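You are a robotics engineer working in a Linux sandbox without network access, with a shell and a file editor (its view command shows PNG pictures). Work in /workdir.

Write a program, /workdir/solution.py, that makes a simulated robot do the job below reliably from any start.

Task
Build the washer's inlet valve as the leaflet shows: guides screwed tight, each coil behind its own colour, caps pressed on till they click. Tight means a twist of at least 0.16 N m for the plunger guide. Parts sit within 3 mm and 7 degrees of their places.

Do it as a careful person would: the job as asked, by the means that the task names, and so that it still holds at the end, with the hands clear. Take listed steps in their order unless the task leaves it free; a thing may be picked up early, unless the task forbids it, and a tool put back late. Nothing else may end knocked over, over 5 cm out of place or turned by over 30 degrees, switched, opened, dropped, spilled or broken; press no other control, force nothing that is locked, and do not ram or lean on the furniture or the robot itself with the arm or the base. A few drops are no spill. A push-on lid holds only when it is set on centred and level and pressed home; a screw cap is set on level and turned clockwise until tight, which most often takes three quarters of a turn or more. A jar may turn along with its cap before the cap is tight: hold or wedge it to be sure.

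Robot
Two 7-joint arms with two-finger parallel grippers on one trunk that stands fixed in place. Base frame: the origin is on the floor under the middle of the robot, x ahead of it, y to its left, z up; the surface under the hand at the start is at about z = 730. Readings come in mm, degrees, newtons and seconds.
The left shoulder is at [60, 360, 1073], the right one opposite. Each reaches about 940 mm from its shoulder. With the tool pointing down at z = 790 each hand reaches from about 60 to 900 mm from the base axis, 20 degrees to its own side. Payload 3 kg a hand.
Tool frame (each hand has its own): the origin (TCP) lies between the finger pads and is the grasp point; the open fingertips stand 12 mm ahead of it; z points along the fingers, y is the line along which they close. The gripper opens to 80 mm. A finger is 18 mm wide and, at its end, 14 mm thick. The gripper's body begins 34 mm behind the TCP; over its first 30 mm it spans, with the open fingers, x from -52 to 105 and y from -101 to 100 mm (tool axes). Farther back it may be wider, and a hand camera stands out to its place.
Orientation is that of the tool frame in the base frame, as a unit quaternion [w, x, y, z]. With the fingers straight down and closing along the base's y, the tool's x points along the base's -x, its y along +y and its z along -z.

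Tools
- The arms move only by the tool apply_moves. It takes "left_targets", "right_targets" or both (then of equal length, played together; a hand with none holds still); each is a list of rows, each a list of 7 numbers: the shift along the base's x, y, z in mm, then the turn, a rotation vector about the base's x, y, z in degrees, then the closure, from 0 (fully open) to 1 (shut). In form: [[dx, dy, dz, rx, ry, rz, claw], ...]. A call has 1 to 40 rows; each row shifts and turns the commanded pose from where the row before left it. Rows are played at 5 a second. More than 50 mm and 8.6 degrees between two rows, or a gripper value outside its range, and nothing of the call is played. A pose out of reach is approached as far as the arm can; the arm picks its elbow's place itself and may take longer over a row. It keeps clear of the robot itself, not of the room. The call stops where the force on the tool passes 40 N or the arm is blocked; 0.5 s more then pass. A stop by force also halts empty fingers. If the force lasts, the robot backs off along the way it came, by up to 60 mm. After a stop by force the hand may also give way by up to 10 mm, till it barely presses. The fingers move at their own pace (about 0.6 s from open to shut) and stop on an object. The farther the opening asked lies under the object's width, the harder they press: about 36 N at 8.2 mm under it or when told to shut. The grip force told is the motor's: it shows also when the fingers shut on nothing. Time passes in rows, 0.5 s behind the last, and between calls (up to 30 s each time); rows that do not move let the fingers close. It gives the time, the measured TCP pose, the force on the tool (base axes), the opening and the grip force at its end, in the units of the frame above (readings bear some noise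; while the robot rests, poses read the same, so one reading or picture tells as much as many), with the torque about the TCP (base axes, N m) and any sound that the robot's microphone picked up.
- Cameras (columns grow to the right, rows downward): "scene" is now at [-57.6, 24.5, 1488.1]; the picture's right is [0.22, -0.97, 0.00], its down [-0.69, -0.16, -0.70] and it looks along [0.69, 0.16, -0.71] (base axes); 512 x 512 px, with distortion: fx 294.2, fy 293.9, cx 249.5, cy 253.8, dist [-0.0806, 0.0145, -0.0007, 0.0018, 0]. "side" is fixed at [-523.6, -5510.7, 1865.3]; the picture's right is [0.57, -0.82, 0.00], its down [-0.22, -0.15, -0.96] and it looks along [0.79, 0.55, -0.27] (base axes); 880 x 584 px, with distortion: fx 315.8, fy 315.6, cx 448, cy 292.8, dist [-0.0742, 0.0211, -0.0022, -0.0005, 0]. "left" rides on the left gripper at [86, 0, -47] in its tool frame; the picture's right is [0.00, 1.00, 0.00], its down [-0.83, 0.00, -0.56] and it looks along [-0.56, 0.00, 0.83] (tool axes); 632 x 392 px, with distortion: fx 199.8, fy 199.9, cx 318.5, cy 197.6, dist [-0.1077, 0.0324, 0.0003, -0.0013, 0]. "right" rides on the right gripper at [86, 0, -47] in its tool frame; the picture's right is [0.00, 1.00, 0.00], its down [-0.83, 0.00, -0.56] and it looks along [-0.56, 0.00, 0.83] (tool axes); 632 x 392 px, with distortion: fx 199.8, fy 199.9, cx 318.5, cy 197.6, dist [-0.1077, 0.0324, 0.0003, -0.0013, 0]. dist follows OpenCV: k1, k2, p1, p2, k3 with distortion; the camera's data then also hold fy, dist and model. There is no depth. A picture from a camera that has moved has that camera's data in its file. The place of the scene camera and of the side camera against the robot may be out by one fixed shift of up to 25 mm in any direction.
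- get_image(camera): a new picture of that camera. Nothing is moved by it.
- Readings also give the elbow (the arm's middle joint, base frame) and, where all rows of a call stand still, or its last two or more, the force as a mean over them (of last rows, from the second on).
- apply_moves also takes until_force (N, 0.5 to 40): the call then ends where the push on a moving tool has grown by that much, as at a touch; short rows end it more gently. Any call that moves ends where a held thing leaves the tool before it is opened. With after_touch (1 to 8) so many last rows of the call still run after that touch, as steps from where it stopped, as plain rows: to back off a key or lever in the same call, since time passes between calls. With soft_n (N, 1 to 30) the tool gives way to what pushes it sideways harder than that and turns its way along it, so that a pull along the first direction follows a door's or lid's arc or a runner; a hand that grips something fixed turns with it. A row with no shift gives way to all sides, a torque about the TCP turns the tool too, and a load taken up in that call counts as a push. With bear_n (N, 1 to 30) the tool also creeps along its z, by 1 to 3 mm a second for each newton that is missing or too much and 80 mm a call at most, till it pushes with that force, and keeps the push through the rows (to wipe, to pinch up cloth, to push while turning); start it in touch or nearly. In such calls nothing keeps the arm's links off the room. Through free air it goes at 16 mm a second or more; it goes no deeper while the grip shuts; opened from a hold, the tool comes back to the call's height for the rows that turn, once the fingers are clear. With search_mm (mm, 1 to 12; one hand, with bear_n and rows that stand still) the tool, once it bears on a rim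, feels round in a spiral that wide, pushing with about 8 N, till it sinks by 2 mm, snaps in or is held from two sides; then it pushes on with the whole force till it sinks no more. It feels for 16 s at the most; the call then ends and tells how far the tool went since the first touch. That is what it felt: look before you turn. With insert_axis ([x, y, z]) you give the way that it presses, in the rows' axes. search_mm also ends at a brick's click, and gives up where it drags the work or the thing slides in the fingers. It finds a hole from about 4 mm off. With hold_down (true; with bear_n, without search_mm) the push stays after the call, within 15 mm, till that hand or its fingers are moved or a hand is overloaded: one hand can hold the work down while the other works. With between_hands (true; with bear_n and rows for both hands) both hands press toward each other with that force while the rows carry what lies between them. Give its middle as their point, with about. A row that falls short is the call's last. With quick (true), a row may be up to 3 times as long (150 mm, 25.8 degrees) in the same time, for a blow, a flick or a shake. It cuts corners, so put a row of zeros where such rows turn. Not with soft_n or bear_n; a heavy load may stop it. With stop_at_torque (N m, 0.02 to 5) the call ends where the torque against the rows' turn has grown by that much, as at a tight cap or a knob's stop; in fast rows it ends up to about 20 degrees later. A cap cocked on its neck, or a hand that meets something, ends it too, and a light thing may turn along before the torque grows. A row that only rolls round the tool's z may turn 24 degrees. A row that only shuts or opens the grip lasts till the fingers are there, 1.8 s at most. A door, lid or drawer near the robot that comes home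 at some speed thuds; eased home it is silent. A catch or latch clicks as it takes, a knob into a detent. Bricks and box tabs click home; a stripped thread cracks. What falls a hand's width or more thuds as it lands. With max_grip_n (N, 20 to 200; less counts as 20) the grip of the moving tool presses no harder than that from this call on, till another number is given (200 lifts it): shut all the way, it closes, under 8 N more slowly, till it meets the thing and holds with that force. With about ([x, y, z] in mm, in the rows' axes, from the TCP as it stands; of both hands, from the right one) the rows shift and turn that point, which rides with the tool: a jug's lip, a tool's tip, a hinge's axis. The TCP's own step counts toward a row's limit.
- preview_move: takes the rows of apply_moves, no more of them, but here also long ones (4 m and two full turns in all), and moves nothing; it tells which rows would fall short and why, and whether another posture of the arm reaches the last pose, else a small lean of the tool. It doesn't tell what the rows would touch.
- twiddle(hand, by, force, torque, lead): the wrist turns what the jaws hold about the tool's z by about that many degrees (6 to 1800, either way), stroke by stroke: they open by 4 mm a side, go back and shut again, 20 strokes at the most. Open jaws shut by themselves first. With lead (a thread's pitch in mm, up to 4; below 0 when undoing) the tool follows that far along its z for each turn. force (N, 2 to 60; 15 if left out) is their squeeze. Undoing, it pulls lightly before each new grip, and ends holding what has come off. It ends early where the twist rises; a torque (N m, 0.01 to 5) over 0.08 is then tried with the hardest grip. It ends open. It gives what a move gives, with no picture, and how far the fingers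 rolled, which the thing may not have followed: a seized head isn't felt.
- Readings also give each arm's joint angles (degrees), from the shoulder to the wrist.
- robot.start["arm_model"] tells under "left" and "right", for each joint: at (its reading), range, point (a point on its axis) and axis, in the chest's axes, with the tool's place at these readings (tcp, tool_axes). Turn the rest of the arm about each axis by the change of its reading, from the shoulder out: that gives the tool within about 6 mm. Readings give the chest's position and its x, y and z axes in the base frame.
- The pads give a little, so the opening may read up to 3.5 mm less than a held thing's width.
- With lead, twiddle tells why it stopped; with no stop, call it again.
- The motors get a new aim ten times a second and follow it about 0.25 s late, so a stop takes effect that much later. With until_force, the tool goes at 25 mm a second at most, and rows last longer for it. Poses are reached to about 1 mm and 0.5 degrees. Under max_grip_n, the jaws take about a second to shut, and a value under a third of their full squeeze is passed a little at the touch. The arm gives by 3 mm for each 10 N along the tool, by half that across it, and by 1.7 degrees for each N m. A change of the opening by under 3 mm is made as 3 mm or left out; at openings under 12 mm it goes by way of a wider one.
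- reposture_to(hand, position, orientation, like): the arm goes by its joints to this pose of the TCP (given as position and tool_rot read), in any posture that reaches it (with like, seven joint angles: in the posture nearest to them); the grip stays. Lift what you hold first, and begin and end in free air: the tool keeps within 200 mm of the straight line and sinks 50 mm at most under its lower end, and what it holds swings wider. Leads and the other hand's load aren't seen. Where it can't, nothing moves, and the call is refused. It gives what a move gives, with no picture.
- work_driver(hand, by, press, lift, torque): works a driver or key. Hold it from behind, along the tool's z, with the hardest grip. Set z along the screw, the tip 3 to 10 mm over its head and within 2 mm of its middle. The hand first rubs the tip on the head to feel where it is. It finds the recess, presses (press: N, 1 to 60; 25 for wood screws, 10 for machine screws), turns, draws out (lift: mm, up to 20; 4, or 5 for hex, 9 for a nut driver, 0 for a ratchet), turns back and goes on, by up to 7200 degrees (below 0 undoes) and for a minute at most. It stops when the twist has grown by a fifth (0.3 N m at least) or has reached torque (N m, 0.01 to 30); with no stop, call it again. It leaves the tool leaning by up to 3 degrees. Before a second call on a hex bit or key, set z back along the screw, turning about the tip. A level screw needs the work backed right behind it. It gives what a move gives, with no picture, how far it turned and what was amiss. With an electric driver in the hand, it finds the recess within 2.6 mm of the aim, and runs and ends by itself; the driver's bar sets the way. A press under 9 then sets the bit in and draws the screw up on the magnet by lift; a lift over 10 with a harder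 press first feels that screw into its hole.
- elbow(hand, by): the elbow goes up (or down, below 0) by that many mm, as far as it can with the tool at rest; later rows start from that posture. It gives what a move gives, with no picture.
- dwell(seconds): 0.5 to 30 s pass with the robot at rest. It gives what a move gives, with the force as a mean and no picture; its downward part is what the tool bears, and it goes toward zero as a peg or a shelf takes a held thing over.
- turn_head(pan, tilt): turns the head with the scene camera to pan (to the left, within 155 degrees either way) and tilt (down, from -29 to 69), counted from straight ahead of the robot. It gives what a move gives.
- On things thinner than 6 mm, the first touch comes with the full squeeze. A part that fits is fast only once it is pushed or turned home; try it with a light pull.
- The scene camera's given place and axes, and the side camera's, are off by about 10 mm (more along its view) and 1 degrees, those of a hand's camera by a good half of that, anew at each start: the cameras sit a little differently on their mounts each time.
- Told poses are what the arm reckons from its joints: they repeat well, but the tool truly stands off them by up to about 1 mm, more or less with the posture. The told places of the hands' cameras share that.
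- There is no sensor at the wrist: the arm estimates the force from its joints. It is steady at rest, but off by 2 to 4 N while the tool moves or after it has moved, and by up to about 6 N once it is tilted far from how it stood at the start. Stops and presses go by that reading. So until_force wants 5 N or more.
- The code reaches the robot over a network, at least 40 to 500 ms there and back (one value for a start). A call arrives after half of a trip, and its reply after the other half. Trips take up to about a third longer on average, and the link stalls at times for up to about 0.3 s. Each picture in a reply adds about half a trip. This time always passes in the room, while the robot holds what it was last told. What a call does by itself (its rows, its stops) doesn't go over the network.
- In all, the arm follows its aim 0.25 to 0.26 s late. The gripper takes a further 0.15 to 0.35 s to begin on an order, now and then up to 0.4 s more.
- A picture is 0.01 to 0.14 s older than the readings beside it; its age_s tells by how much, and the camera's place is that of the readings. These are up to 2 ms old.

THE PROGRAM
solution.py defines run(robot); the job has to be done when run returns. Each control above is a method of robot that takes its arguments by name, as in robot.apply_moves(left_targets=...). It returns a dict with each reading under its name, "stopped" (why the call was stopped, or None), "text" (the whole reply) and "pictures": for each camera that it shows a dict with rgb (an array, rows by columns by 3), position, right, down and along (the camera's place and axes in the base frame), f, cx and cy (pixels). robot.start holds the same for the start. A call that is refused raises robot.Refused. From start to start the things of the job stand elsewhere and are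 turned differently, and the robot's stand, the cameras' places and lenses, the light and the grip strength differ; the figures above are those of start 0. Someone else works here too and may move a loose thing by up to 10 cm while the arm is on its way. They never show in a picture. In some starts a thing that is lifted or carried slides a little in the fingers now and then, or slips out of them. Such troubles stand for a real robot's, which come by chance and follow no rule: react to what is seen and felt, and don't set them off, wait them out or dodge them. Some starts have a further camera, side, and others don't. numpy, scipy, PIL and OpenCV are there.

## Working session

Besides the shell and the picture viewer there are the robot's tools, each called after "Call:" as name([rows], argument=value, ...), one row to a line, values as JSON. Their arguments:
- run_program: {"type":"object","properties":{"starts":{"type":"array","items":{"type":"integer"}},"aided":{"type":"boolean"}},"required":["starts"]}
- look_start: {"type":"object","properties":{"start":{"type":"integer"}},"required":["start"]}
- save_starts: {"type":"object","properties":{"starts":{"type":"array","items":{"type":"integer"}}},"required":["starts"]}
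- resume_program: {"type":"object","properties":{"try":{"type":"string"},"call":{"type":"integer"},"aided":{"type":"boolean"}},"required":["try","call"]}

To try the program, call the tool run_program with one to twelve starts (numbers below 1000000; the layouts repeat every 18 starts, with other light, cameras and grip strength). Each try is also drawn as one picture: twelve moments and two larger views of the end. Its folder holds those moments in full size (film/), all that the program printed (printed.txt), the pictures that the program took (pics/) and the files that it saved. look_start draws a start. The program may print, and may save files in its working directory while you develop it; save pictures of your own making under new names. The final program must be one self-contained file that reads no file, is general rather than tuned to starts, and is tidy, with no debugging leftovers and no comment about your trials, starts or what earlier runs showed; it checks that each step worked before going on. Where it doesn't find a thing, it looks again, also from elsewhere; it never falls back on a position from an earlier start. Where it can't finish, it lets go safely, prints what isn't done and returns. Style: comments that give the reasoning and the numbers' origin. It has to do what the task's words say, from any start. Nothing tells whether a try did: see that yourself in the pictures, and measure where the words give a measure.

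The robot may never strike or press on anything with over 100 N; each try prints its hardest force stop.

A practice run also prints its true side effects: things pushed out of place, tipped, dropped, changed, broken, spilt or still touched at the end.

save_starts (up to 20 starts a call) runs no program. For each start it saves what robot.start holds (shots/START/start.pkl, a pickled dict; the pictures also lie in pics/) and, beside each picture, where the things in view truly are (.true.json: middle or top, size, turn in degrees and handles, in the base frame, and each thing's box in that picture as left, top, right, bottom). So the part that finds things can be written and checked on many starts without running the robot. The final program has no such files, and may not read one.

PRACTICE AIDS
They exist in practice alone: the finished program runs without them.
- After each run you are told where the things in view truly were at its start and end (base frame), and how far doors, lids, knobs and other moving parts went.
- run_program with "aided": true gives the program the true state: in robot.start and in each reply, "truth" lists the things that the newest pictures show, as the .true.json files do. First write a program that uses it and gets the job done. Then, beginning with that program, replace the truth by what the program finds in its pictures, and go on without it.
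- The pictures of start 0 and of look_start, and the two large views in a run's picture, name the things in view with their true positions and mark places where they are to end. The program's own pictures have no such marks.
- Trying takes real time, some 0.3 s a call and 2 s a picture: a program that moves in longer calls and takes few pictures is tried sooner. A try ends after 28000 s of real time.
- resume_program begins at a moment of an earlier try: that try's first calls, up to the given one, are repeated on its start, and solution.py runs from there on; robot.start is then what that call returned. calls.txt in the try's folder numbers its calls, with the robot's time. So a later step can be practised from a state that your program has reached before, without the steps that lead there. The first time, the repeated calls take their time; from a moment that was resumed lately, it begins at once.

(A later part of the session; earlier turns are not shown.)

```bash
cd /workdir && cat src/f_search.py src/g_plan.py
```

```text
# How far a first guess at a loose part is off, in mm along and degrees about x, y and z.
STANDING, LYING = (3, 3, 0, 0, 0, 0), (3, 3, 1, 3, 3, 8)
PLATE_EDGES = np.vstack([rectangle(-96, 40, -100, 100, z, 1.5) for z in (0, PLATE)]
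                        + [rectangle(-92, -78, y - 21, y + 21, PLATE + 1, 1.5) for y in SEATS.values()])


class Evidence:
    """A view in which the edges of things already known count neither for nor against a part."""

    def __init__(self, view, room):
        self.view = view
        self.free = np.zeros(view.size[::-1], np.uint8)
        self.free[4:-4, 4:-4] = 1
        board, valve, leaflet = room.board, room.valve, room.leaflet
        self.board = board.solids[1].moved(*view.local(np.zeros(3), np.eye(3)))
        edges = np.vstack([board.outline(view.eye), placed(PLATE_EDGES, valve.origin, valve.axes)])
        for pixel in np.int32(view.pixels(view.seen(edges, valve.solids)[:, :3]) + 0.5):
            cv2.circle(self.free, tuple(pixel), 2, 0, -1)
        self.blank(view.pixels(leaflet.at(LEAFLET.edges[:, :3])))
        self.cover([solid.moved(view.position, view.axes) for solid in gripper(view.gap)]
                   + room.assembly()[1:])
        cells = view.pixels(board.at(grid((-220, 80, 20), (-310, 310, 20), 0)))
        cells = cells[sample(self.free, cells) > 0]
        self.wood = np.median(sample(view.tone, cells) if len(cells) > 20 else view.tone[::9, 300], 0)

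    def blank(self, pixels):
        corners = [np.int32(np.clip(pixels, -2000, 2000) * 8)]
        cv2.fillPoly(self.free, corners, 0, shift=3)
        cv2.polylines(self.free, corners, True, 0, 3, shift=3)

    def cover(self, solids):
        for solid in solids:
            pixels = np.float32(self.view.pixels(solid.points(8)))
            if self.view.inside(pixels).any():
                self.blank(cv2.convexHull(pixels)[:, 0])
        self.sharp = np.dstack([self.view.edges, np.ones_like(self.free)]) * self.free[..., None]
        self.soft = cv2.GaussianBlur(self.sharp, (0, 0), 1.3)

    def paint(self, pixels, name):
        """How well the colours at these pixels suit a paint, from 0 to 1."""
        red, green, blue = np.moveaxis(sample(self.view.tone, pixels) - self.wood, -1, 0)
        colour = np.stack([red - green, blue - green, (red + green + blue) / 3], -1)
        usual, spread = PAINTS[name]
        return np.exp(-0.5 * np.square((colour - usual) / spread).sum(-1))


def coat(kind, angles):
    """Points on a part's painted side: on its uppermost cylinder, but on a guide's nut."""
    radius, low, high = kind.cylinders[0 if kind is GUIDE else -1]
    return np.float32([turn(z=angle) @ (radius, 0, low + share * (high - low))
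                       for angle in angles for share in (0.3, 0.6)])


def painted(paint):
    """What a score is worth where the colours suit the paint so well; in shade 0.5 is usual."""
    return np.minimum(0.25 + 1.4 * paint, 1)


def weakest(agreement, free, normals):
    """The agreement in the direction that has least: one long edge suits half of many outlines."""
    angles = np.radians(range(0, 360, 45))
    share = np.square((1 + normals @ np.float32([np.cos(angles), np.sin(angles)])) / 2)
    return ((agreement[:, None] @ share) / (free[:, None] @ share + 0.5)).min((1, 2))


def weigh(kind, centres, axes, evidence, rough=False):
    """Scores many guesses at a part: how its outline meets edges, and how its paint suits.

    Near views count most. A third of a view's worth of doubt is added, so that a guess that is
    hardly seen can't score high.
    """
    edges, seen = np.zeros(len(centres)), np.full(len(centres), 0.3)
    paint, coated = np.zeros(len(centres)), np.full(len(centres), 0.05)
    side = coat(kind, (-35, 35))
    for e in evidence:
        origin, camera = e.view.local(np.zeros(3), np.eye(3))
        middles = np.float32(origin + centres @ camera.T)
        distance = np.linalg.norm(middles, axis=1)
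        use = np.flatnonzero(e.view.inside(e.view.lens(middles)) & (distance < 420))
        middles, weight = middles[use, None], np.minimum(250 / distance[use], 1.6) ** 2
        up, sight = np.float32(axes[use] @ camera.T), -unit(middles[:, 0])
        rise = np.clip((sight * up).sum(1), -1, 1)
        toward = unit(sight - rise[:, None] * up)
        frames = np.stack([toward, np.cross(up, toward), up], 1)
        outline = kind.outlines[np.int32(15.5 + np.arcsin(rise) * 30 / np.pi)]
        points = middles + outline[..., :3] @ frames
        pixels = e.view.lens(points)
        ax, ay = np.moveaxis(unit(e.view.lens(points + outline[..., 3:] @ frames) - pixels), -1, 0)
        normals = np.stack([ay * ay - ax * ax, -2 * ax * ay], -1)
        found = sample(e.soft if rough else e.sharp, pixels)
        agreement, free = (found[..., :2] * normals).sum(-1), found[..., 2]
        if not rough:
            shown = ~e.board.hides(points.reshape(-1, 3), np.zeros(3)).reshape(free.shape)
            agreement, free = agreement * shown, free * shown
            agreement = (agreement + free * weakest(agreement, free, normals)[:, None]) / 2
        edges[use] += weight * agreement.mean(1)
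        seen[use] += weight * free.mean(1)
        pixels = e.view.lens(middles + side @ frames)
        counts = sample(e.soft, pixels)[..., 2] * (weight * (1 - rise ** 2))[:, None] / len(side)
        paint[use] += (e.paint(pixels, kind.paint) * counts).sum(1)
        coated[use] += counts.sum(1)
    return edges / seen * painted(paint / coated)


def busy_cells(cells, evidence):
    """Those cells that have an unexplained edge within 7 pixels in most views."""
    busy, seen = np.zeros(len(cells)), np.full(len(cells), 0.2)
    for e in evidence:
        strength = cv2.dilate(np.hypot(e.soft[..., 0], e.soft[..., 1]), np.ones((15, 15)))
        pixels = e.view.pixels(cells + 8 * UP)
        weight = np.minimum(250 / np.linalg.norm(cells - e.view.eye, axis=1), 1.6) ** 4
        weight *= sample(e.soft, pixels)[:, 2]
        busy += weight * sample(strength, pixels)
        seen += weight
    return cells[busy / seen > 0.3]


def guesses(kind, tilt, cells, evidence, count):
    """The best few distinct places and headings for a part that rests at this tilt."""
    headings = [0] if tilt % 180 == 0 else range(0, 180 if kind.reversible else 360, 15)
    axes = np.array([turn(z=h) @ turn(y=tilt) @ UP for h in headings])
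    centres = np.repeat(cells + kind.rest_height(tilt) * UP, len(axes), axis=0)
    axes = np.tile(axes, (len(cells), 1))
    score = np.concatenate([weigh(kind, centres[i:i + 5000], axes[i:i + 5000], evidence, True)
                            for i in range(0, len(centres) + 1, 5000)])
    for _ in range(count):
        if len(score) and score.max() > 0.12:
            best = score.argmax()
            score[np.linalg.norm(centres - centres[best], axis=1) < kind.size] = 0
            yield Thing(kind, centres[best], axes_along(axes[best]))


def overlap(part, other):
    points = np.vstack([part.origin, part.at(part.kind.points)])
    return not clear(points, [solid.grown(-2.5) for solid in other.solids])


def find_parts(wanted, cells, views, room):
    """Finds the wanted kinds over the cells: standing ones, then lying ones, then leaning ones.

    Each find is blanked out, so that a guide's tube isn't also taken for a plunger. Real parts
    score 0.4 to 0.8; shadows and lettering stay under 0.3, and so may a half hidden plunger.
    """
    evidence, known = [Evidence(view, room) for view in views], room.board.solids + room.assembly()
    wanted, found, pool = list(wanted), [], []
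    for stage, needed in enumerate((0.5, 0.4, 0.22)):
        cells = busy_cells(cells, evidence)
        for kind in dict.fromkeys(wanted):
            places, count = cells, wanted.count(kind) + 3
            if stage == 2:
                near = np.zeros(len(cells), bool)
                for part in [part for part in pool if part.kind is kind][:count]:
                    near |= np.linalg.norm((cells - part.origin)[:, :2], axis=1) < 10
                places, count = np.vstack([cells[near] + lift * UP for lift in (-5, 0, 5)]), 1
            for tilt in ([0], [0, *kind.tilts], range(15, 90 if kind.reversible else 180, 15))[stage]:
                for part in guesses(kind, tilt, places, evidence, count):
                    near = [view for view in views if np.linalg.norm(view.eye - part.origin) < 380]
                    pool.append(fit(part, near, known, LYING if tilt % 180 else STANDING))
        while True:
            pool = [p for p in pool if p.kind in wanted and not any(overlap(p, f) for f in found)]
            for part in pool:
                part.score = weigh(part.kind, part.origin[None], part.axis[None], evidence)[0]
            pool.sort(key=lambda p: -p.score * p.kind.size ** 0.25 * 0.7 ** room.tries(p))
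            best = next((p for p in pool if p.score > needed and (stage == 2 or not room.tries(p))), None)
            if not best:
                break
            found.append(best)
            wanted.remove(best.kind)
            for e in evidence:
                e.cover(best.solids)
    return found


def carried(points, pose):
    return pose[:3] + points @ tool_axes(pose).T


class Room:
    """What is known of the things on the table, and how a hand gets around among them."""

    def __init__(self, valve, hands):
        self.hands, self.valve = hands, valve
        self.board, self.leaflet = Thing(BOARD, valve.origin, valve.axes), None
        # Fitted parts are kept in the valve's frame, by their steps: the valve isn't fixed.
        self.loose, self.fitted, self.tried = [], {}, []

    def tries(self, part):
        """How often the hand has gone for this part at this place; it may be a shadow."""
        return sum(old.kind is part.kind and np.linalg.norm(old.origin - part.origin) < 8
                   for old in self.tried)

    def assembly(self, without=None):
        parts = [part for step, part in self.fitted.items() if step is not without]
        return self.valve.solids + solids_of(self.valve.bears(parts))

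    def solids(self, without=None, firm=0.0, loose=0.0):
        """Everything but one loose part or step, grown by margins for firm and for loose things."""
        things = [thing for thing in self.loose + [self.leaflet] if thing not in (None, without)]
        return ([solid.grown(firm) for solid in self.board.solids + self.assembly(without)]
                + [solid.grown(loose) for solid in solids_of(things)])

    def ground(self, points):
        """Height of what a loose part would rest on: table, board, rack or base plate."""
        height = np.zeros(len(points))
        for solid in self.board.solids + self.valve.solids[:1]:
            over = solid.distance(points * [1, 1, 0] + solid.centre * UP) < 0
            height[over] = np.maximum(height[over], solid.centre[2] + solid.half[2])
        return height

    def park(self, hand):
        if not hand.resting():
            self.cross(hand, hand.rest)
        if hand.crooked():
            hand.straighten()

    def make_way(self, hand):
        self.park(self.hands[hand is self.hands[0]])

    def travel(self, hand, goal, load=None):
        self.make_way(hand)
        self.cross(hand, goal, load)

    def cross(self, hand, goal, load=None):
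        """Up, across and down, 12 mm clear of everything, but low: a load may slip."""
        points = np.vstack([hand_points(round(hand.gap)),
                            load.at(load.kind.points) if load else hand_points(round(hand.opening))])
        obstacles = self.solids(firm=12, loose=12)
        for height in np.arange(max(hand.pose[2], goal[2]), 1200, 15):
            up, over = (raised(pose, height - pose[2]) for pose in (hand.pose, goal))
            way = [hand.drawn_in(pose) for pose in between(up, over, 20, 7)]
            if all(clear(carried(points, pose), obstacles) for pose in [up] + way + [over]):
                break
        # The arm lags, so it waits for a row at each corner.
        way = [hand.drawn_in(pose) for pose in between(up, over, 34)[:-1]]
        hand.go(up, up, *way, over, over, goal)

    def look_at(self, hand, point, yaw, back=50, height=100):
        """A picture from as near the wanted eye point as reach and things allow."""
        pose = np.r_[point, yaw, 0]
        pose[:3] += turn(z=yaw) @ [-back, 0, height] - tool_axes(pose) @ hand.eye
        pose, obstacles = hand.drawn_in(pose), self.solids(firm=12, loose=12)
        while not clear(carried(hand_points(round(hand.opening)), pose), obstacles):
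            pose = hand.drawn_in(raised(pose, 8))
        self.travel(hand, pose)
        return hand.look()

    def look_round(self, point, asides, back=50, height=100):
        """Pictures of a point from several sides, by the hand that is out unless it is far."""
        hand = min(self.hands, key=lambda h: np.linalg.norm(h.shoulder - point) + 60 * h.resting())
        return [self.look_at(hand, point, hand.bearing(point) - hand.sign * aside, back, height)
                for aside in asides]

    def free_spots(self, part):
        """Three places on the board with room for a hand all round, if possible in reach of both."""
        cells = self.board.at(grid((-215, 75, 10), (-305, 305, 10), 0))
        others = self.solids(without=part)[2:]
        space = np.min([solid.distance(cells + 8 * UP) for solid in others], axis=0)
        stretch = np.array([max(hand.stretch(np.r_[cell + 40 * UP, 0, 0]) for hand in self.hands)
                            for cell in cells])
        score = (np.minimum(space, 65) - 0.3 * np.maximum(stretch - 690, 0)
                 - 0.02 * np.linalg.norm(cells - part.origin, axis=1))
        score[space < part.kind.size + 5] = -np.inf
        for _ in range(3):
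            spot = cells[score.argmax()]
            score[np.linalg.norm(cells - spot, axis=1) < 50] = -np.inf
            yield spot

    def reaches(self, hand, *stops):
        """The robot won't let a hand through the other arm, so that one makes way first."""
        self.make_way(hand)
        return hand.reaches(*stops)

    def stroke(self, point, opening, angle):
        """A hand and its poses at a point, for the longest free clockwise turn up to the angle."""
        points, obstacles = hand_points(round(opening)), self.solids(firm=1, loose=5)
        strokes, most = [], angle // 8 + 1
        for hand, pitch in itertools.product(self.hands, (0, -6, 6, -12, 12, -18, 18)):
            poses = [np.r_[point, yaw, pitch] for yaw in range(240, -241, -8)]
            for free, run in itertools.groupby(poses, lambda pose: hand.may_reach(pose, 4)
                                               and clear(carried(points, pose), obstacles)):
                if free:
                    run = list(run)
                    run = run[max(0, len(run) - most) // 2:][:most]
                    merit = (len(run) / most / (1 + abs(pitch) / 12) - 0.1 * hand.resting()
                             - hand.stretch(run[len(run) // 2]) / 3000)
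                    strokes.append((merit, hand, run))
        for _, hand, run in sorted(strokes, key=lambda stroke: -stroke[0]):
            if len(run) > min(most - 1, 3) and self.reaches(hand, raised(run[0], 40), run[0], run[-1]):
                return hand, run
        raise Failed("no hand has room at the valve")


TIP_CORNERS = np.array([(x, y, TIP) for x in (-9, 9) for y in (-20, -1, 1, 20)], float)


class Grip:
    """A way to take a part by one of its cylinders, with the TCP at a level along its axis.

    A lying part that is hemmed in can be taken askew, so that the closing jaws square it up, or
    end to end (skew 90). Either only serves to lay it down in the open.
    """

    def __init__(self, room, hand, part, shape, level, yaw, pitch, skew=0):
        self.hand, self.part, self.shape, self.level, self.skew = hand, part, shape, level, skew
        radius, low, high = shape
        self.pose = np.r_[part.origin + level * part.axis, yaw, pitch]
        self.width = part.kind.height if skew == 90 else 2 * radius
        self.span = self.width + (self.width / 3 + 18) * np.tan(np.radians(abs(skew) % 90))
        # The tips can't go below the ground, so a low part gets only the pads' ends or corners.
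        tips = carried(TIP_CORNERS + np.sign(TIP_CORNERS) * [0, self.span / 2, 0], self.pose)
        self.pose[2] += max(0, (room.ground(tips) + 1.2 - tips[:, 2]).max())
        self.take_at(self.pose)
        if skew == 90:
            touch = np.arange(-radius, radius, 0.5)[:, None] * [0, 0, 1]
        else:
            touch = np.arange(low + 0.25, high, 0.5)[:, None] * self.held.axis
        on_pad = np.abs(self.held.origin + touch - [0, 0, 2.8]) < [9, 9, 9.6]
        self.contact = 0.5 * on_pad.all(1).sum()

    def take_at(self, pose):
        """Sets how the part sits in the tool frame once the jaws have centred and squared it."""
        axes = tool_axes(pose)
        held = self.part.moved(-axes.T @ pose[:3], axes.T)
        axis = unit(held.axis * ([0, 1, 0] if self.skew == 90 else [1, 0, 1]))
        self.held = Thing(held.kind, (held.origin + self.level * held.axis) * [1, 0, 1] - self.level * axis,
                         turn(*np.degrees(np.cross(held.axis, axis))) @ held.axes)

    def holds(self):
        """The pads give, so the opening reads up to 3.5 mm under the width."""
        return abs(self.hand.gap - self.width) < 3.5

    def pitch_for(self, tilt):
        if self.skew:
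            return self.pose[4] if tilt else np.inf
        return wrap(tilt - np.degrees(np.arctan2(-self.held.axis[0], -self.held.axis[2])))

    def pose_for(self, spot, tilt, yaw):
        """The pose that rests the held part on a spot, tilted toward the yaw's heading."""
        pose = np.r_[spot + self.part.kind.rest_height(abs(tilt)) * UP, yaw, self.pitch_for(tilt)]
        pose[:3] -= tool_axes(pose) @ self.held.origin
        return pose


def approaches(part):
    """Yields the part either way up, a yaw, a skew and what these two cost."""
    if not 8 < part.tilt < 172:
        for angle in range(-360, 361, 15):
            # A coil's terminals stand out, so the jaws stay over 50 degrees away from them.
            aside = abs(np.sin(np.radians(angle))) if part.kind in COILS.values() else 0
            if aside < 0.6:
                yield part, part.yaw + angle, 0, 2 * aside
        return
    skews = (0, -15, 15, -30, 30, 90) if abs(part.tilt - 90) < 20 else (0,)
    for way_up in [part] + [Thing(part.kind, part.origin, part.axes @ turn(x=180))] * part.kind.reversible:
        for angle, skew in itertools.product(range(-360, 361, 180), skews):
            yield way_up, heading(way_up.axis) + angle + skew, skew, min(abs(skew) / 15, 3)


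def grips(room, loose):
    """All grips that may be in reach and lay enough of the part on the pads, each with a cost."""
    downs, step = ((-3, 0, 3, 7), 6) if loose.tilt < 8 else ((-3, 0, 3, 7, 12, 18, 24), 3)
    shapes = loose.kind.cylinders
    holds = [(shape, shape[2] - down) for shape in shapes for down in downs]
    for hand, (part, yaw, skew, cost) in itertools.product(room.hands, approaches(loose)):
        cost += (abs(yaw - hand.bearing(part.origin)) / 200 + 0.3 * hand.resting()
                 + np.linalg.norm(part.origin - hand.shoulder) / 400)
        for pitch in range(-48, 61, 6 if skew else step):
            if hand.may_reach(np.r_[part.origin, yaw, pitch], -30):
                for shape, level in [(shapes[-1], 0)] if skew == 90 else holds:
                    grip = Grip(room, hand, part, shape, level, yaw, pitch, skew)
                    if grip.contact >= min(6, shape[2] - shape[1]):
                        yield grip, (cost + (pitch / 40) ** 2 + 6 / grip.contact
                                     + (shapes[-1, 2] - shape[2]) / 20)


class Planner:
    """Chooses grips and poses. Wide margins to loose things and to full stretch are tried first."""

    MARGINS = ((7, 14), (3, 10), (1, 7))

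    def __init__(self, room, part):
        self.room, self.part, self.asked = room, part, {}
        self.obstacles = {margin: room.solids(part, 1, margin) for margin, _ in self.MARGINS}
        self.free = functools.cache(self.free)

    def free(self, hand, opening, margin, *pose):
        pose = np.array(pose)
        points = carried(hand_points(round(opening)), pose)
        return hand.may_reach(pose, 2 * margin - 2) and all(
            clear(points + rise * UP, self.obstacles[margin]) for rise in (0, 15, 40))

    def reached(self, hand, *poses):
        key = hand, len(poses), *np.round(poses[-1] / [30, 30, 30, 1, 1])
        if key not in self.asked:
            stops = [stop for pose in poses for stop in (raised(pose, 80), pose)]
            self.asked[key] = self.room.reaches(hand, *stops)
        return self.asked[key]

    def places(self, grip, spots, tilt, facing, margin, play):
        """Yields (spot, tilt, yaw) at which the hand has room to set the part down and open."""
        for spot in spots:
            for yaw in end_yaws(grip, spot, tilt, facing):
                # Beside a lying part, the tips come as near the ground as they were when they took it.
                pose = raised(grip.pose_for(spot, tilt, yaw), 2 * bool(tilt))
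                if self.free(grip.hand, grip.width + play, margin, *pose.round(1)):
                    yield spot, tilt, yaw

    def move(self, spots, tilts=(0,), facing=None, lean=60):
        """A grip and a place on one of the spots, or None.

        lean limits the hand's pitch as it sets down; facing is where a coil's terminals must point.
        """
        choices = [(cost + 2.5 * (grip.pitch_for(tilt) / lean) ** 2, grip, tilt)
                   for grip, cost in grips(self.room, self.part) for tilt in tilts
                   if abs(grip.pitch_for(tilt)) <= lean]
        choices.sort(key=lambda choice: choice[0])
        for (margin, play), (_, grip, tilt) in itertools.product(self.MARGINS, choices):
            if (self.free(grip.hand, grip.span + play, margin, *grip.pose)
                    and clear(hand_points(round(grip.width + 2)), grip.held.solids)):
                for place in self.places(grip, spots, tilt, facing, margin, play):
                    if not self.reached(grip.hand, grip.pose):
                        break
                    if self.reached(grip.hand, grip.pose, grip.pose_for(*place)):
                        grip.play = play
                        return grip, place
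        return None

    def way_down(self, grip, spots):
        """A place for a part that is already in the hand, or None."""
        tilt = min((0, -90, 90), key=lambda tilt: abs(grip.pitch_for(tilt)))
        return next((place for margin, _ in self.MARGINS
                     for place in self.places(grip, spots, tilt, None, margin, grip.play)
                     if self.reached(grip.hand, grip.pose_for(*place))), None)


def end_yaws(grip, spot, tilt, facing):
    """Yaws to set down at, best first.

    A part left lying should point across the arm's line: the wrist bends most easily sideways.
    """
    if facing is not None:
        upright = grip.held.moved(0, tool_axes([0, 0, 0, 0, grip.pitch_for(0)]))
        return wrap(facing - upright.yaw) + np.array([0, -360, 360])
    bearing = grip.hand.bearing(spot)
    liked = bearing - 90 * grip.hand.sign * (grip.skew != 90) if tilt else (bearing + grip.pose[3]) / 2
    return sorted(range(-240, 241, 15), key=lambda yaw: abs(yaw - liked))
```

```bash
cd /workdir && cat src/h_job.py
```

```text
class Step:
    """One of the leaflet's steps, in the valve's frame.

    foot is the height at which the part ends, mouth that of the rim or stem which it meets first,
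    and proud how much higher it stands when it is only set on.
    """

    def __init__(self, kind, x, y, foot, mouth, proud=0.0):
        self.kind, self.entry, self.proud = kind, mouth - foot - proud, proud
        self.home = Thing(kind, (x, y, foot + kind.height / 2))
        self.spot = np.array([x, y, foot + proud])
        self.name = f"{kind.name} at the " + (
            "inlet" if x else next(colour for colour in SEATS if SEATS[colour] == y) + " seat")
        self.done, self.failures, self.snaps = False, 0, 0


# The guide's thread is three turns long.
THREAD, PITCH = 6.0, 2.0


def leaflet_steps():
    seats = SEATS.values()
    return ([Step(DIAPHRAGM, 0, y, 30, 38) for y in seats]
            + [Step(PLUNGER, 0, y, 41, 52) for y in seats]
            + [Step(GUIDE, 0, y, 30, 77, THREAD) for y in seats]
            + [Step(COILS[colour], 0, y, 57, 92) for colour, y in SEATS.items()]
            + [Step(CAP, 0, y, 83.5, 92, 1) for y in seats] + [Step(FILTER, INLET, 0, 14, 42, 6.5)])


# Ways to picture a hand's half of the table: its turn, the eye's height, and the rows and columns
# that it looks at. The later ones see behind things and farther out.
SWEEPS = [(0, 235, (-230, -100, 30), (90, 290)),
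          (-80, 190, (-240, -80, 80), (30, 230, 430)),
          (80, 190, (-200, -40, 120), (0, 250, 500))]


class Job:
    def __init__(self, robot):
        self.robot, self.steps = robot, leaflet_steps()
        self.hands = [Hand(robot, "left"), Hand(robot, "right")]
        self.room, self.grip, self.troubles = None, None, (Failed, robot.Refused)

    # Looking

    def set_up(self):
        """Finds the valve and calibrates the cameras on it; gives the pictures taken."""
        views = [View(hand, self.robot.start["pictures"][hand.side]) for hand in self.hands]
        valve = spot_valve(views, BOARD_HEIGHT)
        # The hands start high over everything; moving along x keeps them apart.
        for hand, x in itertools.product(self.hands, (450, 300, 700)):
            if not valve:
                hand.go(hand.drawn_in(np.r_[x, hand.pose[1:]]))
                valve = spot_valve([hand.look()], BOARD_HEIGHT)
        if not valve:
            raise Failed("the valve body isn't in sight")
        self.room, views, middle = Room(valve, self.hands), [], valve.at([-25, 0, BLOCK])
        for hand in self.hands:
            for aside, hand.opening in ((-60, 55), (60, 30)):
                views.append(self.room.look_at(hand, middle, hand.bearing(middle) + aside, 70, 175))
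            views += self.sweep(hand, *SWEEPS[0])
        self.room = Room(calibrate(valve, self.hands, views), self.hands)
        return views

    def sweep(self, hand, yaw, height, rows, columns):
        hand.opening = 80
        points = [self.room.board.at([x, hand.sign * y, 0])
                  for i, y in enumerate(columns) for x in rows[::(-1) ** i]]
        return [self.room.look_at(hand, point, hand.sign * yaw, 0.4 * height, height)
                for point in points]

    def locate_valve(self, views, solids=()):
        """The valve stands loose on the board, and work on it shifts it by some millimetres."""
        room = self.room
        views = sorted(views, key=lambda view: np.linalg.norm(view.eye - room.valve.origin))[:4]
        valve = room.valve.shifted((room.board.origin - room.valve.origin) * UP)
        solids = room.solids() + list(solids)
        solids = solids[len(BOARD.solids) + len(VALVE.solids):]
        seen, score = measure(valve, views, solids, (2, 2, 1, 0, 0, 1), (8, 8, 0), (0, 0, 5))
        if score < 0.45 and (valve := spot_valve(views, valve.origin[2])):
            seen, score = measure(valve, views, [], (2, 2, 1, 0, 0, 1), (12, 12, 0), (0, 0, 5))
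        if score < 0.4:
            raise Failed("the valve body isn't where it was")
        room.valve = seen

    def search(self, views):
        """Finds the loose parts in the pictures; tells whether it is sure of all."""
        room = self.room
        cells = room.board.at(grid((-268, 280, 3), (-590, 590, 3), 0))
        cells[:, 2] = room.ground(cells)
        wanted = [step.kind for step in self.steps if step not in room.fitted]
        room.loose = find_parts(wanted, cells, views, room)
        return sum(part.score * 0.7 ** room.tries(part) > 0.33 for part in room.loose) == len(wanted)

    def survey(self, views=None):
        """Looks over the table, and again from other sides while a part is missing or in doubt."""
        room, checked = self.room, []
        for sweep in SWEEPS:
            if not views or sweep is not SWEEPS[0]:
                views = (views or []) + [v for hand in self.hands for v in self.sweep(hand, *sweep)]
            if sweep is SWEEPS[0]:
                self.locate_valve(views)
                room.leaflet = find_leaflet(room.board, views)
            for _ in range(3):
                sure = self.search(views)
                doubted = [part.origin for part in room.loose if part.score < 0.37 and all(
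                    np.linalg.norm(part.origin - point) > 25 for point in checked)]
                if not doubted:
                    break
                checked += doubted
                views += [view for point in doubted for view in room.look_round(point, (-50, 50))]
            if sure:
                break

    def replace(self, old, *new):
        self.room.loose = [part for part in self.room.loose if part is not old] + list(new)

    def inspect(self, part):
        """A tilted part or a coil has to be seen from several sides before it can be taken."""
        coil = part.kind in COILS.values() and part.tilt < 8
        views = self.room.look_round(part.origin, (-70, 50, 170) if coil else (-45, 45))
        solids = self.room.solids(part)
        if part.tilt < 8:
            seen, score = measure(part, views, solids, STANDING, (6, 6, 0))
        else:
            seen, score = measure(part, views, solids, LYING, (8, 8, 0), (0, 0, 16))
        if score < 0.28:
            raise Failed(f"the {part.kind.name} isn't where it was")
        if coil:
            seen = turned_to_terminals(seen, views, solids)
        self.replace(part, seen)
        return seen

    def gauge(self, step, views):
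        """How far the step's part stands over its place, or None if it isn't seen there.

        Edges alone won't do: an empty inlet has the filter's rim, and a guide's tube the cap's.
        """
        room = self.room
        home, = room.valve.bears([step.home])
        solids = room.solids(step)
        seen, score = measure(home.shifted(step.proud / 2 * UP), views, solids,
                              (0.4, 0.4, 2, 1.5, 1.5, 0), (0, 0, step.proud / 2 + 3))
        side = seen.at(coat(step.kind, range(0, 360, 15)))
        paint = np.hstack([Evidence(view, room).paint(view.pixels(side), step.kind.paint)[
            view.shows(side, solids + seen.solids)] for view in views])
        off = seen.origin - home.origin
        if (not len(paint) or score * painted(paint.mean()) < 0.26 or np.hypot(*off[:2]) > 2
                or seen.tilt > 5 or off[2] > step.proud + 2.5):
            return None
        # On the valve, the outlet pipes behind the terminals score nearly as high as these.
        if step.kind in COILS.values() and len(views) > 1:
            if abs(wrap(turned_to_terminals(seen, views, solids, 0.3).yaw - home.yaw)) > 5:
                return None
        return off[2]

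    def look_near(self, step):
        """Pictures of a step's place from two sides; a coil's terminals only show from behind."""
        asides = (60, 170) if step.kind in COILS.values() else (-45, 45)
        return self.room.look_round(self.room.valve.at(step.home.origin), asides, 60)

    def confirm(self, step, views):
        """Checks a part on the valve in the given pictures; in doubt, in near ones from two sides."""
        room = self.room
        self.locate_valve(views)
        height = self.gauge(step, views)
        if height is None:
            views = self.look_near(step)
            self.locate_valve(views)
            height = self.gauge(step, views)
        if height is None:
            room.fitted.pop(step, None)
            step.done = False
            raise Failed(f"the {step.name} isn't in its place")
        room.fitted[step] = step.home.shifted(min(max(height, 0), step.proud) * UP)
        return height

    def review(self, steps):
        """Sees which of these steps' parts are on the valve; a guide hides what is under it."""
        room = self.room
        views = room.look_round(room.valve.at(BLOCK * UP), (-50, 50, 170), 70, 130)
        for step in reversed(steps):
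            hid = step.kind in (DIAPHRAGM, PLUNGER) and any(
                over.kind is GUIDE and over.spot[1] == step.spot[1] for over in room.fitted)
            if not hid:
                with contextlib.suppress(Failed):
                    self.confirm(step, views)

    # Handling

    def take(self, part, grip):
        """Takes a part. The jaws centre it along their line; across that, a side view has to."""
        hand, room, name = grip.hand, self.room, part.kind.name
        hand.opening = min(grip.span + grip.play, 80)
        aside = grip.pose[3] + (90 if grip.pose[3] < hand.bearing(part.origin) else -90)
        views = [room.look_at(hand, part.origin, aside, 75, 95)]
        room.travel(hand, raised(grip.pose, 42))
        views.append(hand.look())
        seen, _ = measure(grip.part, views, room.solids(part), (1, 1, 1, 0, 0, 0), (4, 4, 0))
        if match(seen, views[1:], room.solids(part)) < 0.25:
            raise Failed(f"the {name} isn't where it was")
        shift = (seen.origin - grip.part.origin) * [1, 1, 0]
        grip.pose[:3] += shift
        grip.part = grip.part.shifted(shift)
        hand.ease_to(raised(grip.pose, 26))
        if not hand.feel_to(grip.pose):
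            raise Failed(f"the fingers met something beside the {name}")
        grip.take_at(hand.pose)
        hand.jaws(0, max_grip_n=200)
        if not grip.holds():
            raise Failed(f"the jaws didn't close on the {name}")
        self.replace(part)
        self.grip = grip

    def check_hold(self, grip, view):
        """Allows for a part that has slid down in the fingers, if by more than the 1.5 mm scatter."""
        part = grip.held.moved(view.position, view.axes)
        seen, score = measure(part, [view], [], (0, 0, 2, 0, 0, 0), (0, 0, 10))
        if not grip.holds() or score < 0.25:
            raise Failed(f"the {part.kind.name} has slipped")
        if seen.origin[2] < part.origin[2] - 1.5:
            grip.held = grip.held.shifted((seen.origin - part.origin) @ view.axes)

    def let_go(self, rise):
        grip, self.grip = self.grip, None
        grip.hand.jaws(grip.width + grip.play)
        grip.hand.go(raised(grip.hand.pose, rise))

    def set_down(self, place):
        """Sets the held part on the board, by touch."""
        grip, hand, (spot, tilt, _) = self.grip, self.grip.hand, place
        end = grip.pose_for(*place)
        self.room.travel(hand, raised(end, 24), grip.held)
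        hand.ease_to(raised(end, 12))
        hand.feel_to(raised(end, -1), 1.2, 6)
        down = grip.held.moved(hand.position, hand.axes)
        self.let_go(45)
        axes = down.axes if tilt else turn(z=down.yaw)
        self.room.loose.append(Thing(down.kind, spot + down.kind.rest_height(abs(tilt)) * UP, axes))

    def shift(self, part):
        """Stands a part up in the open, or at least lays it there."""
        planner, spots = Planner(self.room, part), list(self.room.free_spots(part))
        move = planner.move(spots) or planner.move(spots, (-90, 90))
        if not move:
            raise Failed(f"the {part.kind.name} is out of reach")
        self.take(part, move[0])
        self.set_down(move[1])

    def fetch(self, step):
        """Takes a part for the step, in a grip that can set it in; gives the yaw for that."""
        room, spot = self.room, self.room.valve.at(step.spot)
        facing = room.valve.yaw if step.kind in COILS.values() else None
        for _ in range(5):
            parts = [part for part in room.loose if part.kind is step.kind]
            if not parts:
                raise Failed(f"no {step.kind.name} is in sight")
            part = min(parts, key=lambda p: (room.tries(p), p.tilt >= 8, np.linalg.norm(p.origin - spot)))
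            room.tried.append(part)
            if part.tilt >= 8 or facing is not None:
                part = self.inspect(part)
            if part.tilt < 8 and (move := Planner(room, part).move([spot], facing=facing, lean=20)):
                grip, (_, _, yaw) = move
                self.take(part, grip)
                return yaw
            self.shift(part)
        raise Failed(f"the {step.kind.name} can't be brought to its place")

    def mount(self, step):
        room = self.room
        yaw = self.fetch(step) - room.valve.yaw
        grip, hand = self.grip, self.grip.hand

        def end():
            return grip.pose_for(room.valve.at(step.spot), 0, room.valve.yaw + yaw)

        def stuck():
            return hand.pose[2] - end()[2] > min(step.entry / 2, 8)

        step.snaps = self.snaps()
        room.travel(hand, raised(end(), step.entry + 18), grip.held)
        view = hand.look()
        self.check_hold(grip, view)
        self.locate_valve([view], grip.held.moved(hand.position, hand.axes).solids)
        hand.ease_to(raised(end(), step.entry + 4))
        # A firm touch on the rim would tip the part in the fingers.
        hand.feel_to(end(), 1.2, 6)
        if stuck():
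            hand.feel_round()
        if hand.pose[2] > end()[2] + 1 and not stuck():
            hand.feel_to(np.r_[hand.pose[:2], end()[2:]], 1.2, 12)
        if stuck():
            raise Failed(f"the {step.name} didn't go in")
        self.let_go(step.entry + 25)
        room.fitted[step] = step.home.shifted(step.proud * UP)
        self.confirm(step, self.look_near(step) if step.kind in COILS.values() else [hand.look()])

    # Fastening

    def spin(self, step, angle):
        """Runs a guide down by its tube, which slips in the lightest grip once the seal is met."""
        radius, _, top = GUIDE.cylinders[1]
        point = self.room.valve.at(step.home.origin + (top - 7) * UP)
        hand, run = self.room.stroke(point, 2 * radius + 10, 240)
        hand.opening = 2 * radius + 10

        def poses():
            # The hand follows the thread down and leans on it with 0.5 mm, under 2 N.
            left = [angle - 40 - (run[0][3] - pose[3]) for pose in run]
            return [raised(pose, np.clip(PITCH * a / 360, 0, THREAD) - 0.5) for pose, a in zip(run, left)]

        self.room.travel(hand, raised(poses()[0], 34))
        hand.ease_to(raised(poses()[0], 20))
        if not hand.feel_to(poses()[0]):
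            raise Failed(f"the fingers met something beside the {step.name}")
        while True:
            run = run[:int(angle // 8) + 2]
            hand.jaws(0, max_grip_n=20)
            if abs(hand.gap - 2 * radius) > 3:
                raise Failed(f"the jaws didn't close on the {step.name}")
            if hand.play(poses())["stopped"]:
                raise Failed(f"the hand was stopped at the {step.name}")
            hand.jaws(2 * radius + 10)
            angle -= run[0][3] - run[-1][3]
            if angle < 8:
                break
            hand.go(poses()[0])
        hand.go(raised(hand.pose, 30))
        return self.confirm(step, [hand.look()])

    def tighten(self, step):
        """Turns a guide by its nut, and tells whether the twist rose to 0.22 N m.

        The reading wanders by up to 0.1 N m, and the seal takes about 13 degrees to squeeze. So
        22 more follow; the nut slips in the lightest grip at 0.4 N m, which spares the thread.
        """
        radius, _, top = GUIDE.cylinders[0]
        point = self.room.valve.at(step.home.origin + (top + 7) * UP)
        hand, run = self.room.stroke(point, 2 * radius + 8, 64)
        hand.opening = 2 * radius + 8
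        self.room.travel(hand, raised(run[0], 30))
        hand.ease_to(raised(run[0], 16))
        if not hand.feel_to(run[0]):
            raise Failed(f"the fingers met something beside the {step.name}")
        hand.jaws(0, max_grip_n=20)
        way = between(run[0], run[-1], turn_step=2)
        tight = abs(hand.gap - 2 * radius) < 3 and "torque" in str(
            hand.play(way[:-11], stop_at_torque=0.22)["stopped"])
        if tight:
            hand.play([pose for pose in way if pose[3] < hand.pose[3]][:11])
        hand.jaws(2 * radius + 8)
        hand.go(raised(hand.pose, 50))
        return self.confirm(step, [hand.look()]) < 2.5 and tight

    def screw(self, step):
        height = self.room.fitted[step].origin[2] - step.home.origin[2]
        # A guide that has just been set on needs its whole thread; a picture is less exact.
        angle = 360 * (THREAD if height > THREAD - 1.5 else height) / PITCH + 40
        for _ in range(4):
            height = self.spin(step, angle)
            if height < 2 and self.tighten(step):
                return
            angle = 360 * np.clip(height, 0, THREAD) / PITCH + 120
        raise Failed(f"the {step.name} doesn't get tight")

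    def snaps(self):
        return sum(hand.snaps for hand in self.hands)

    def press(self, step):
        """Presses a cap or the filter home with the shut fingertips; push fits take up to 25 N."""
        top = self.room.valve.at(step.home.origin + step.kind.height / 2 * UP)
        hand, (pose,) = self.room.stroke(top + (TIP + step.proud + 5) * UP, 0, 0)
        # Of a leaning hand, the tips' lower edge goes over the middle.
        pose[:3] = top - tool_axes(pose) @ [-9 * np.sign(pose[4]), 0, TIP]
        hand.opening = 0
        self.room.travel(hand, raised(pose, step.proud + 18))
        hand.ease_to(raised(pose, step.proud + 4))
        for force in (28, 35) if step.kind is CAP else (15, 28):
            hand.play(between(hand.pose, raised(pose, -18), 1), until_force=force)
            home = self.snaps() > step.snaps if step.kind is CAP else hand.pose[2] < pose[2] + 1
            if home:
                break
        hand.go(raised(hand.pose, 12))
        hand.opening = 40
        hand.go(raised(hand.pose, 25))
        if self.confirm(step, [hand.look()]) > 2 or not home:
            raise Failed(f"the {step.name} didn't go home")

    # The whole

    def free_hands(self):
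        """Sets a held part down in the open, or else where it was, and lifts the hands clear."""
        grip = self.grip
        if grip and grip.holds():
            with contextlib.suppress(*self.troubles):
                planner = Planner(self.room, grip.part)
                if place := planner.way_down(grip, list(self.room.free_spots(grip.part))):
                    self.set_down(place)
        if self.grip and grip.holds():
            self.room.travel(grip.hand, raised(grip.pose, 25), grip.held)
            grip.hand.feel_to(grip.pose, 1.2, 6)
        self.grip = None
        for hand in self.hands:
            if not hand.resting():
                hand.jaws(hand.opening or hand.gap + 10)
                hand.go(raised(hand.pose, 50))

    def perform(self, step):
        for hand in self.hands:
            if hand.crooked():
                self.room.park(hand)
        if step not in self.room.fitted:
            self.mount(step)
        if step.kind is GUIDE:
            self.screw(step)
        if step.kind in (CAP, FILTER):
            self.press(step)
        step.done = True

    def pending(self):
        """The first step that is open. One that can't be made fast doesn't hold up the others."""
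        return next((step for step in self.steps if not step.done
                     and (step.failures < 3 or step not in self.room.fitted)), None)

    def work(self):
        """Goes through the steps; after any failure, it takes stock of the valve and the table."""
        views, shaken = self.set_up(), False
        self.survey(views)
        while (step := self.pending()) and step.failures < 6:
            try:
                if shaken:
                    self.free_hands()
                    self.review([other for other in self.steps if other in (step, *self.room.fitted)])
                    self.survey()
                else:
                    self.perform(step)
                    if not self.pending():
                        self.review(self.steps)
                shaken = False
            except self.troubles as trouble:
                print(f"{step.name}: {trouble}")
                step.failures += 1
                shaken = True

    def withdraw(self):
        self.free_hands()
        for hand in self.hands:
            self.room.park(hand)


def run(robot):
    job = Job(robot)
    for stage in (job.work, job.withdraw):
        try:
            if job.room or stage == job.work:
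                stage()
        except job.troubles as trouble:
            print(f"Stopped: {trouble}")
    left = [step.name for step in job.steps if not step.done]
    print("Not done: " + ", ".join(left) if left else "The valve is built.")
```

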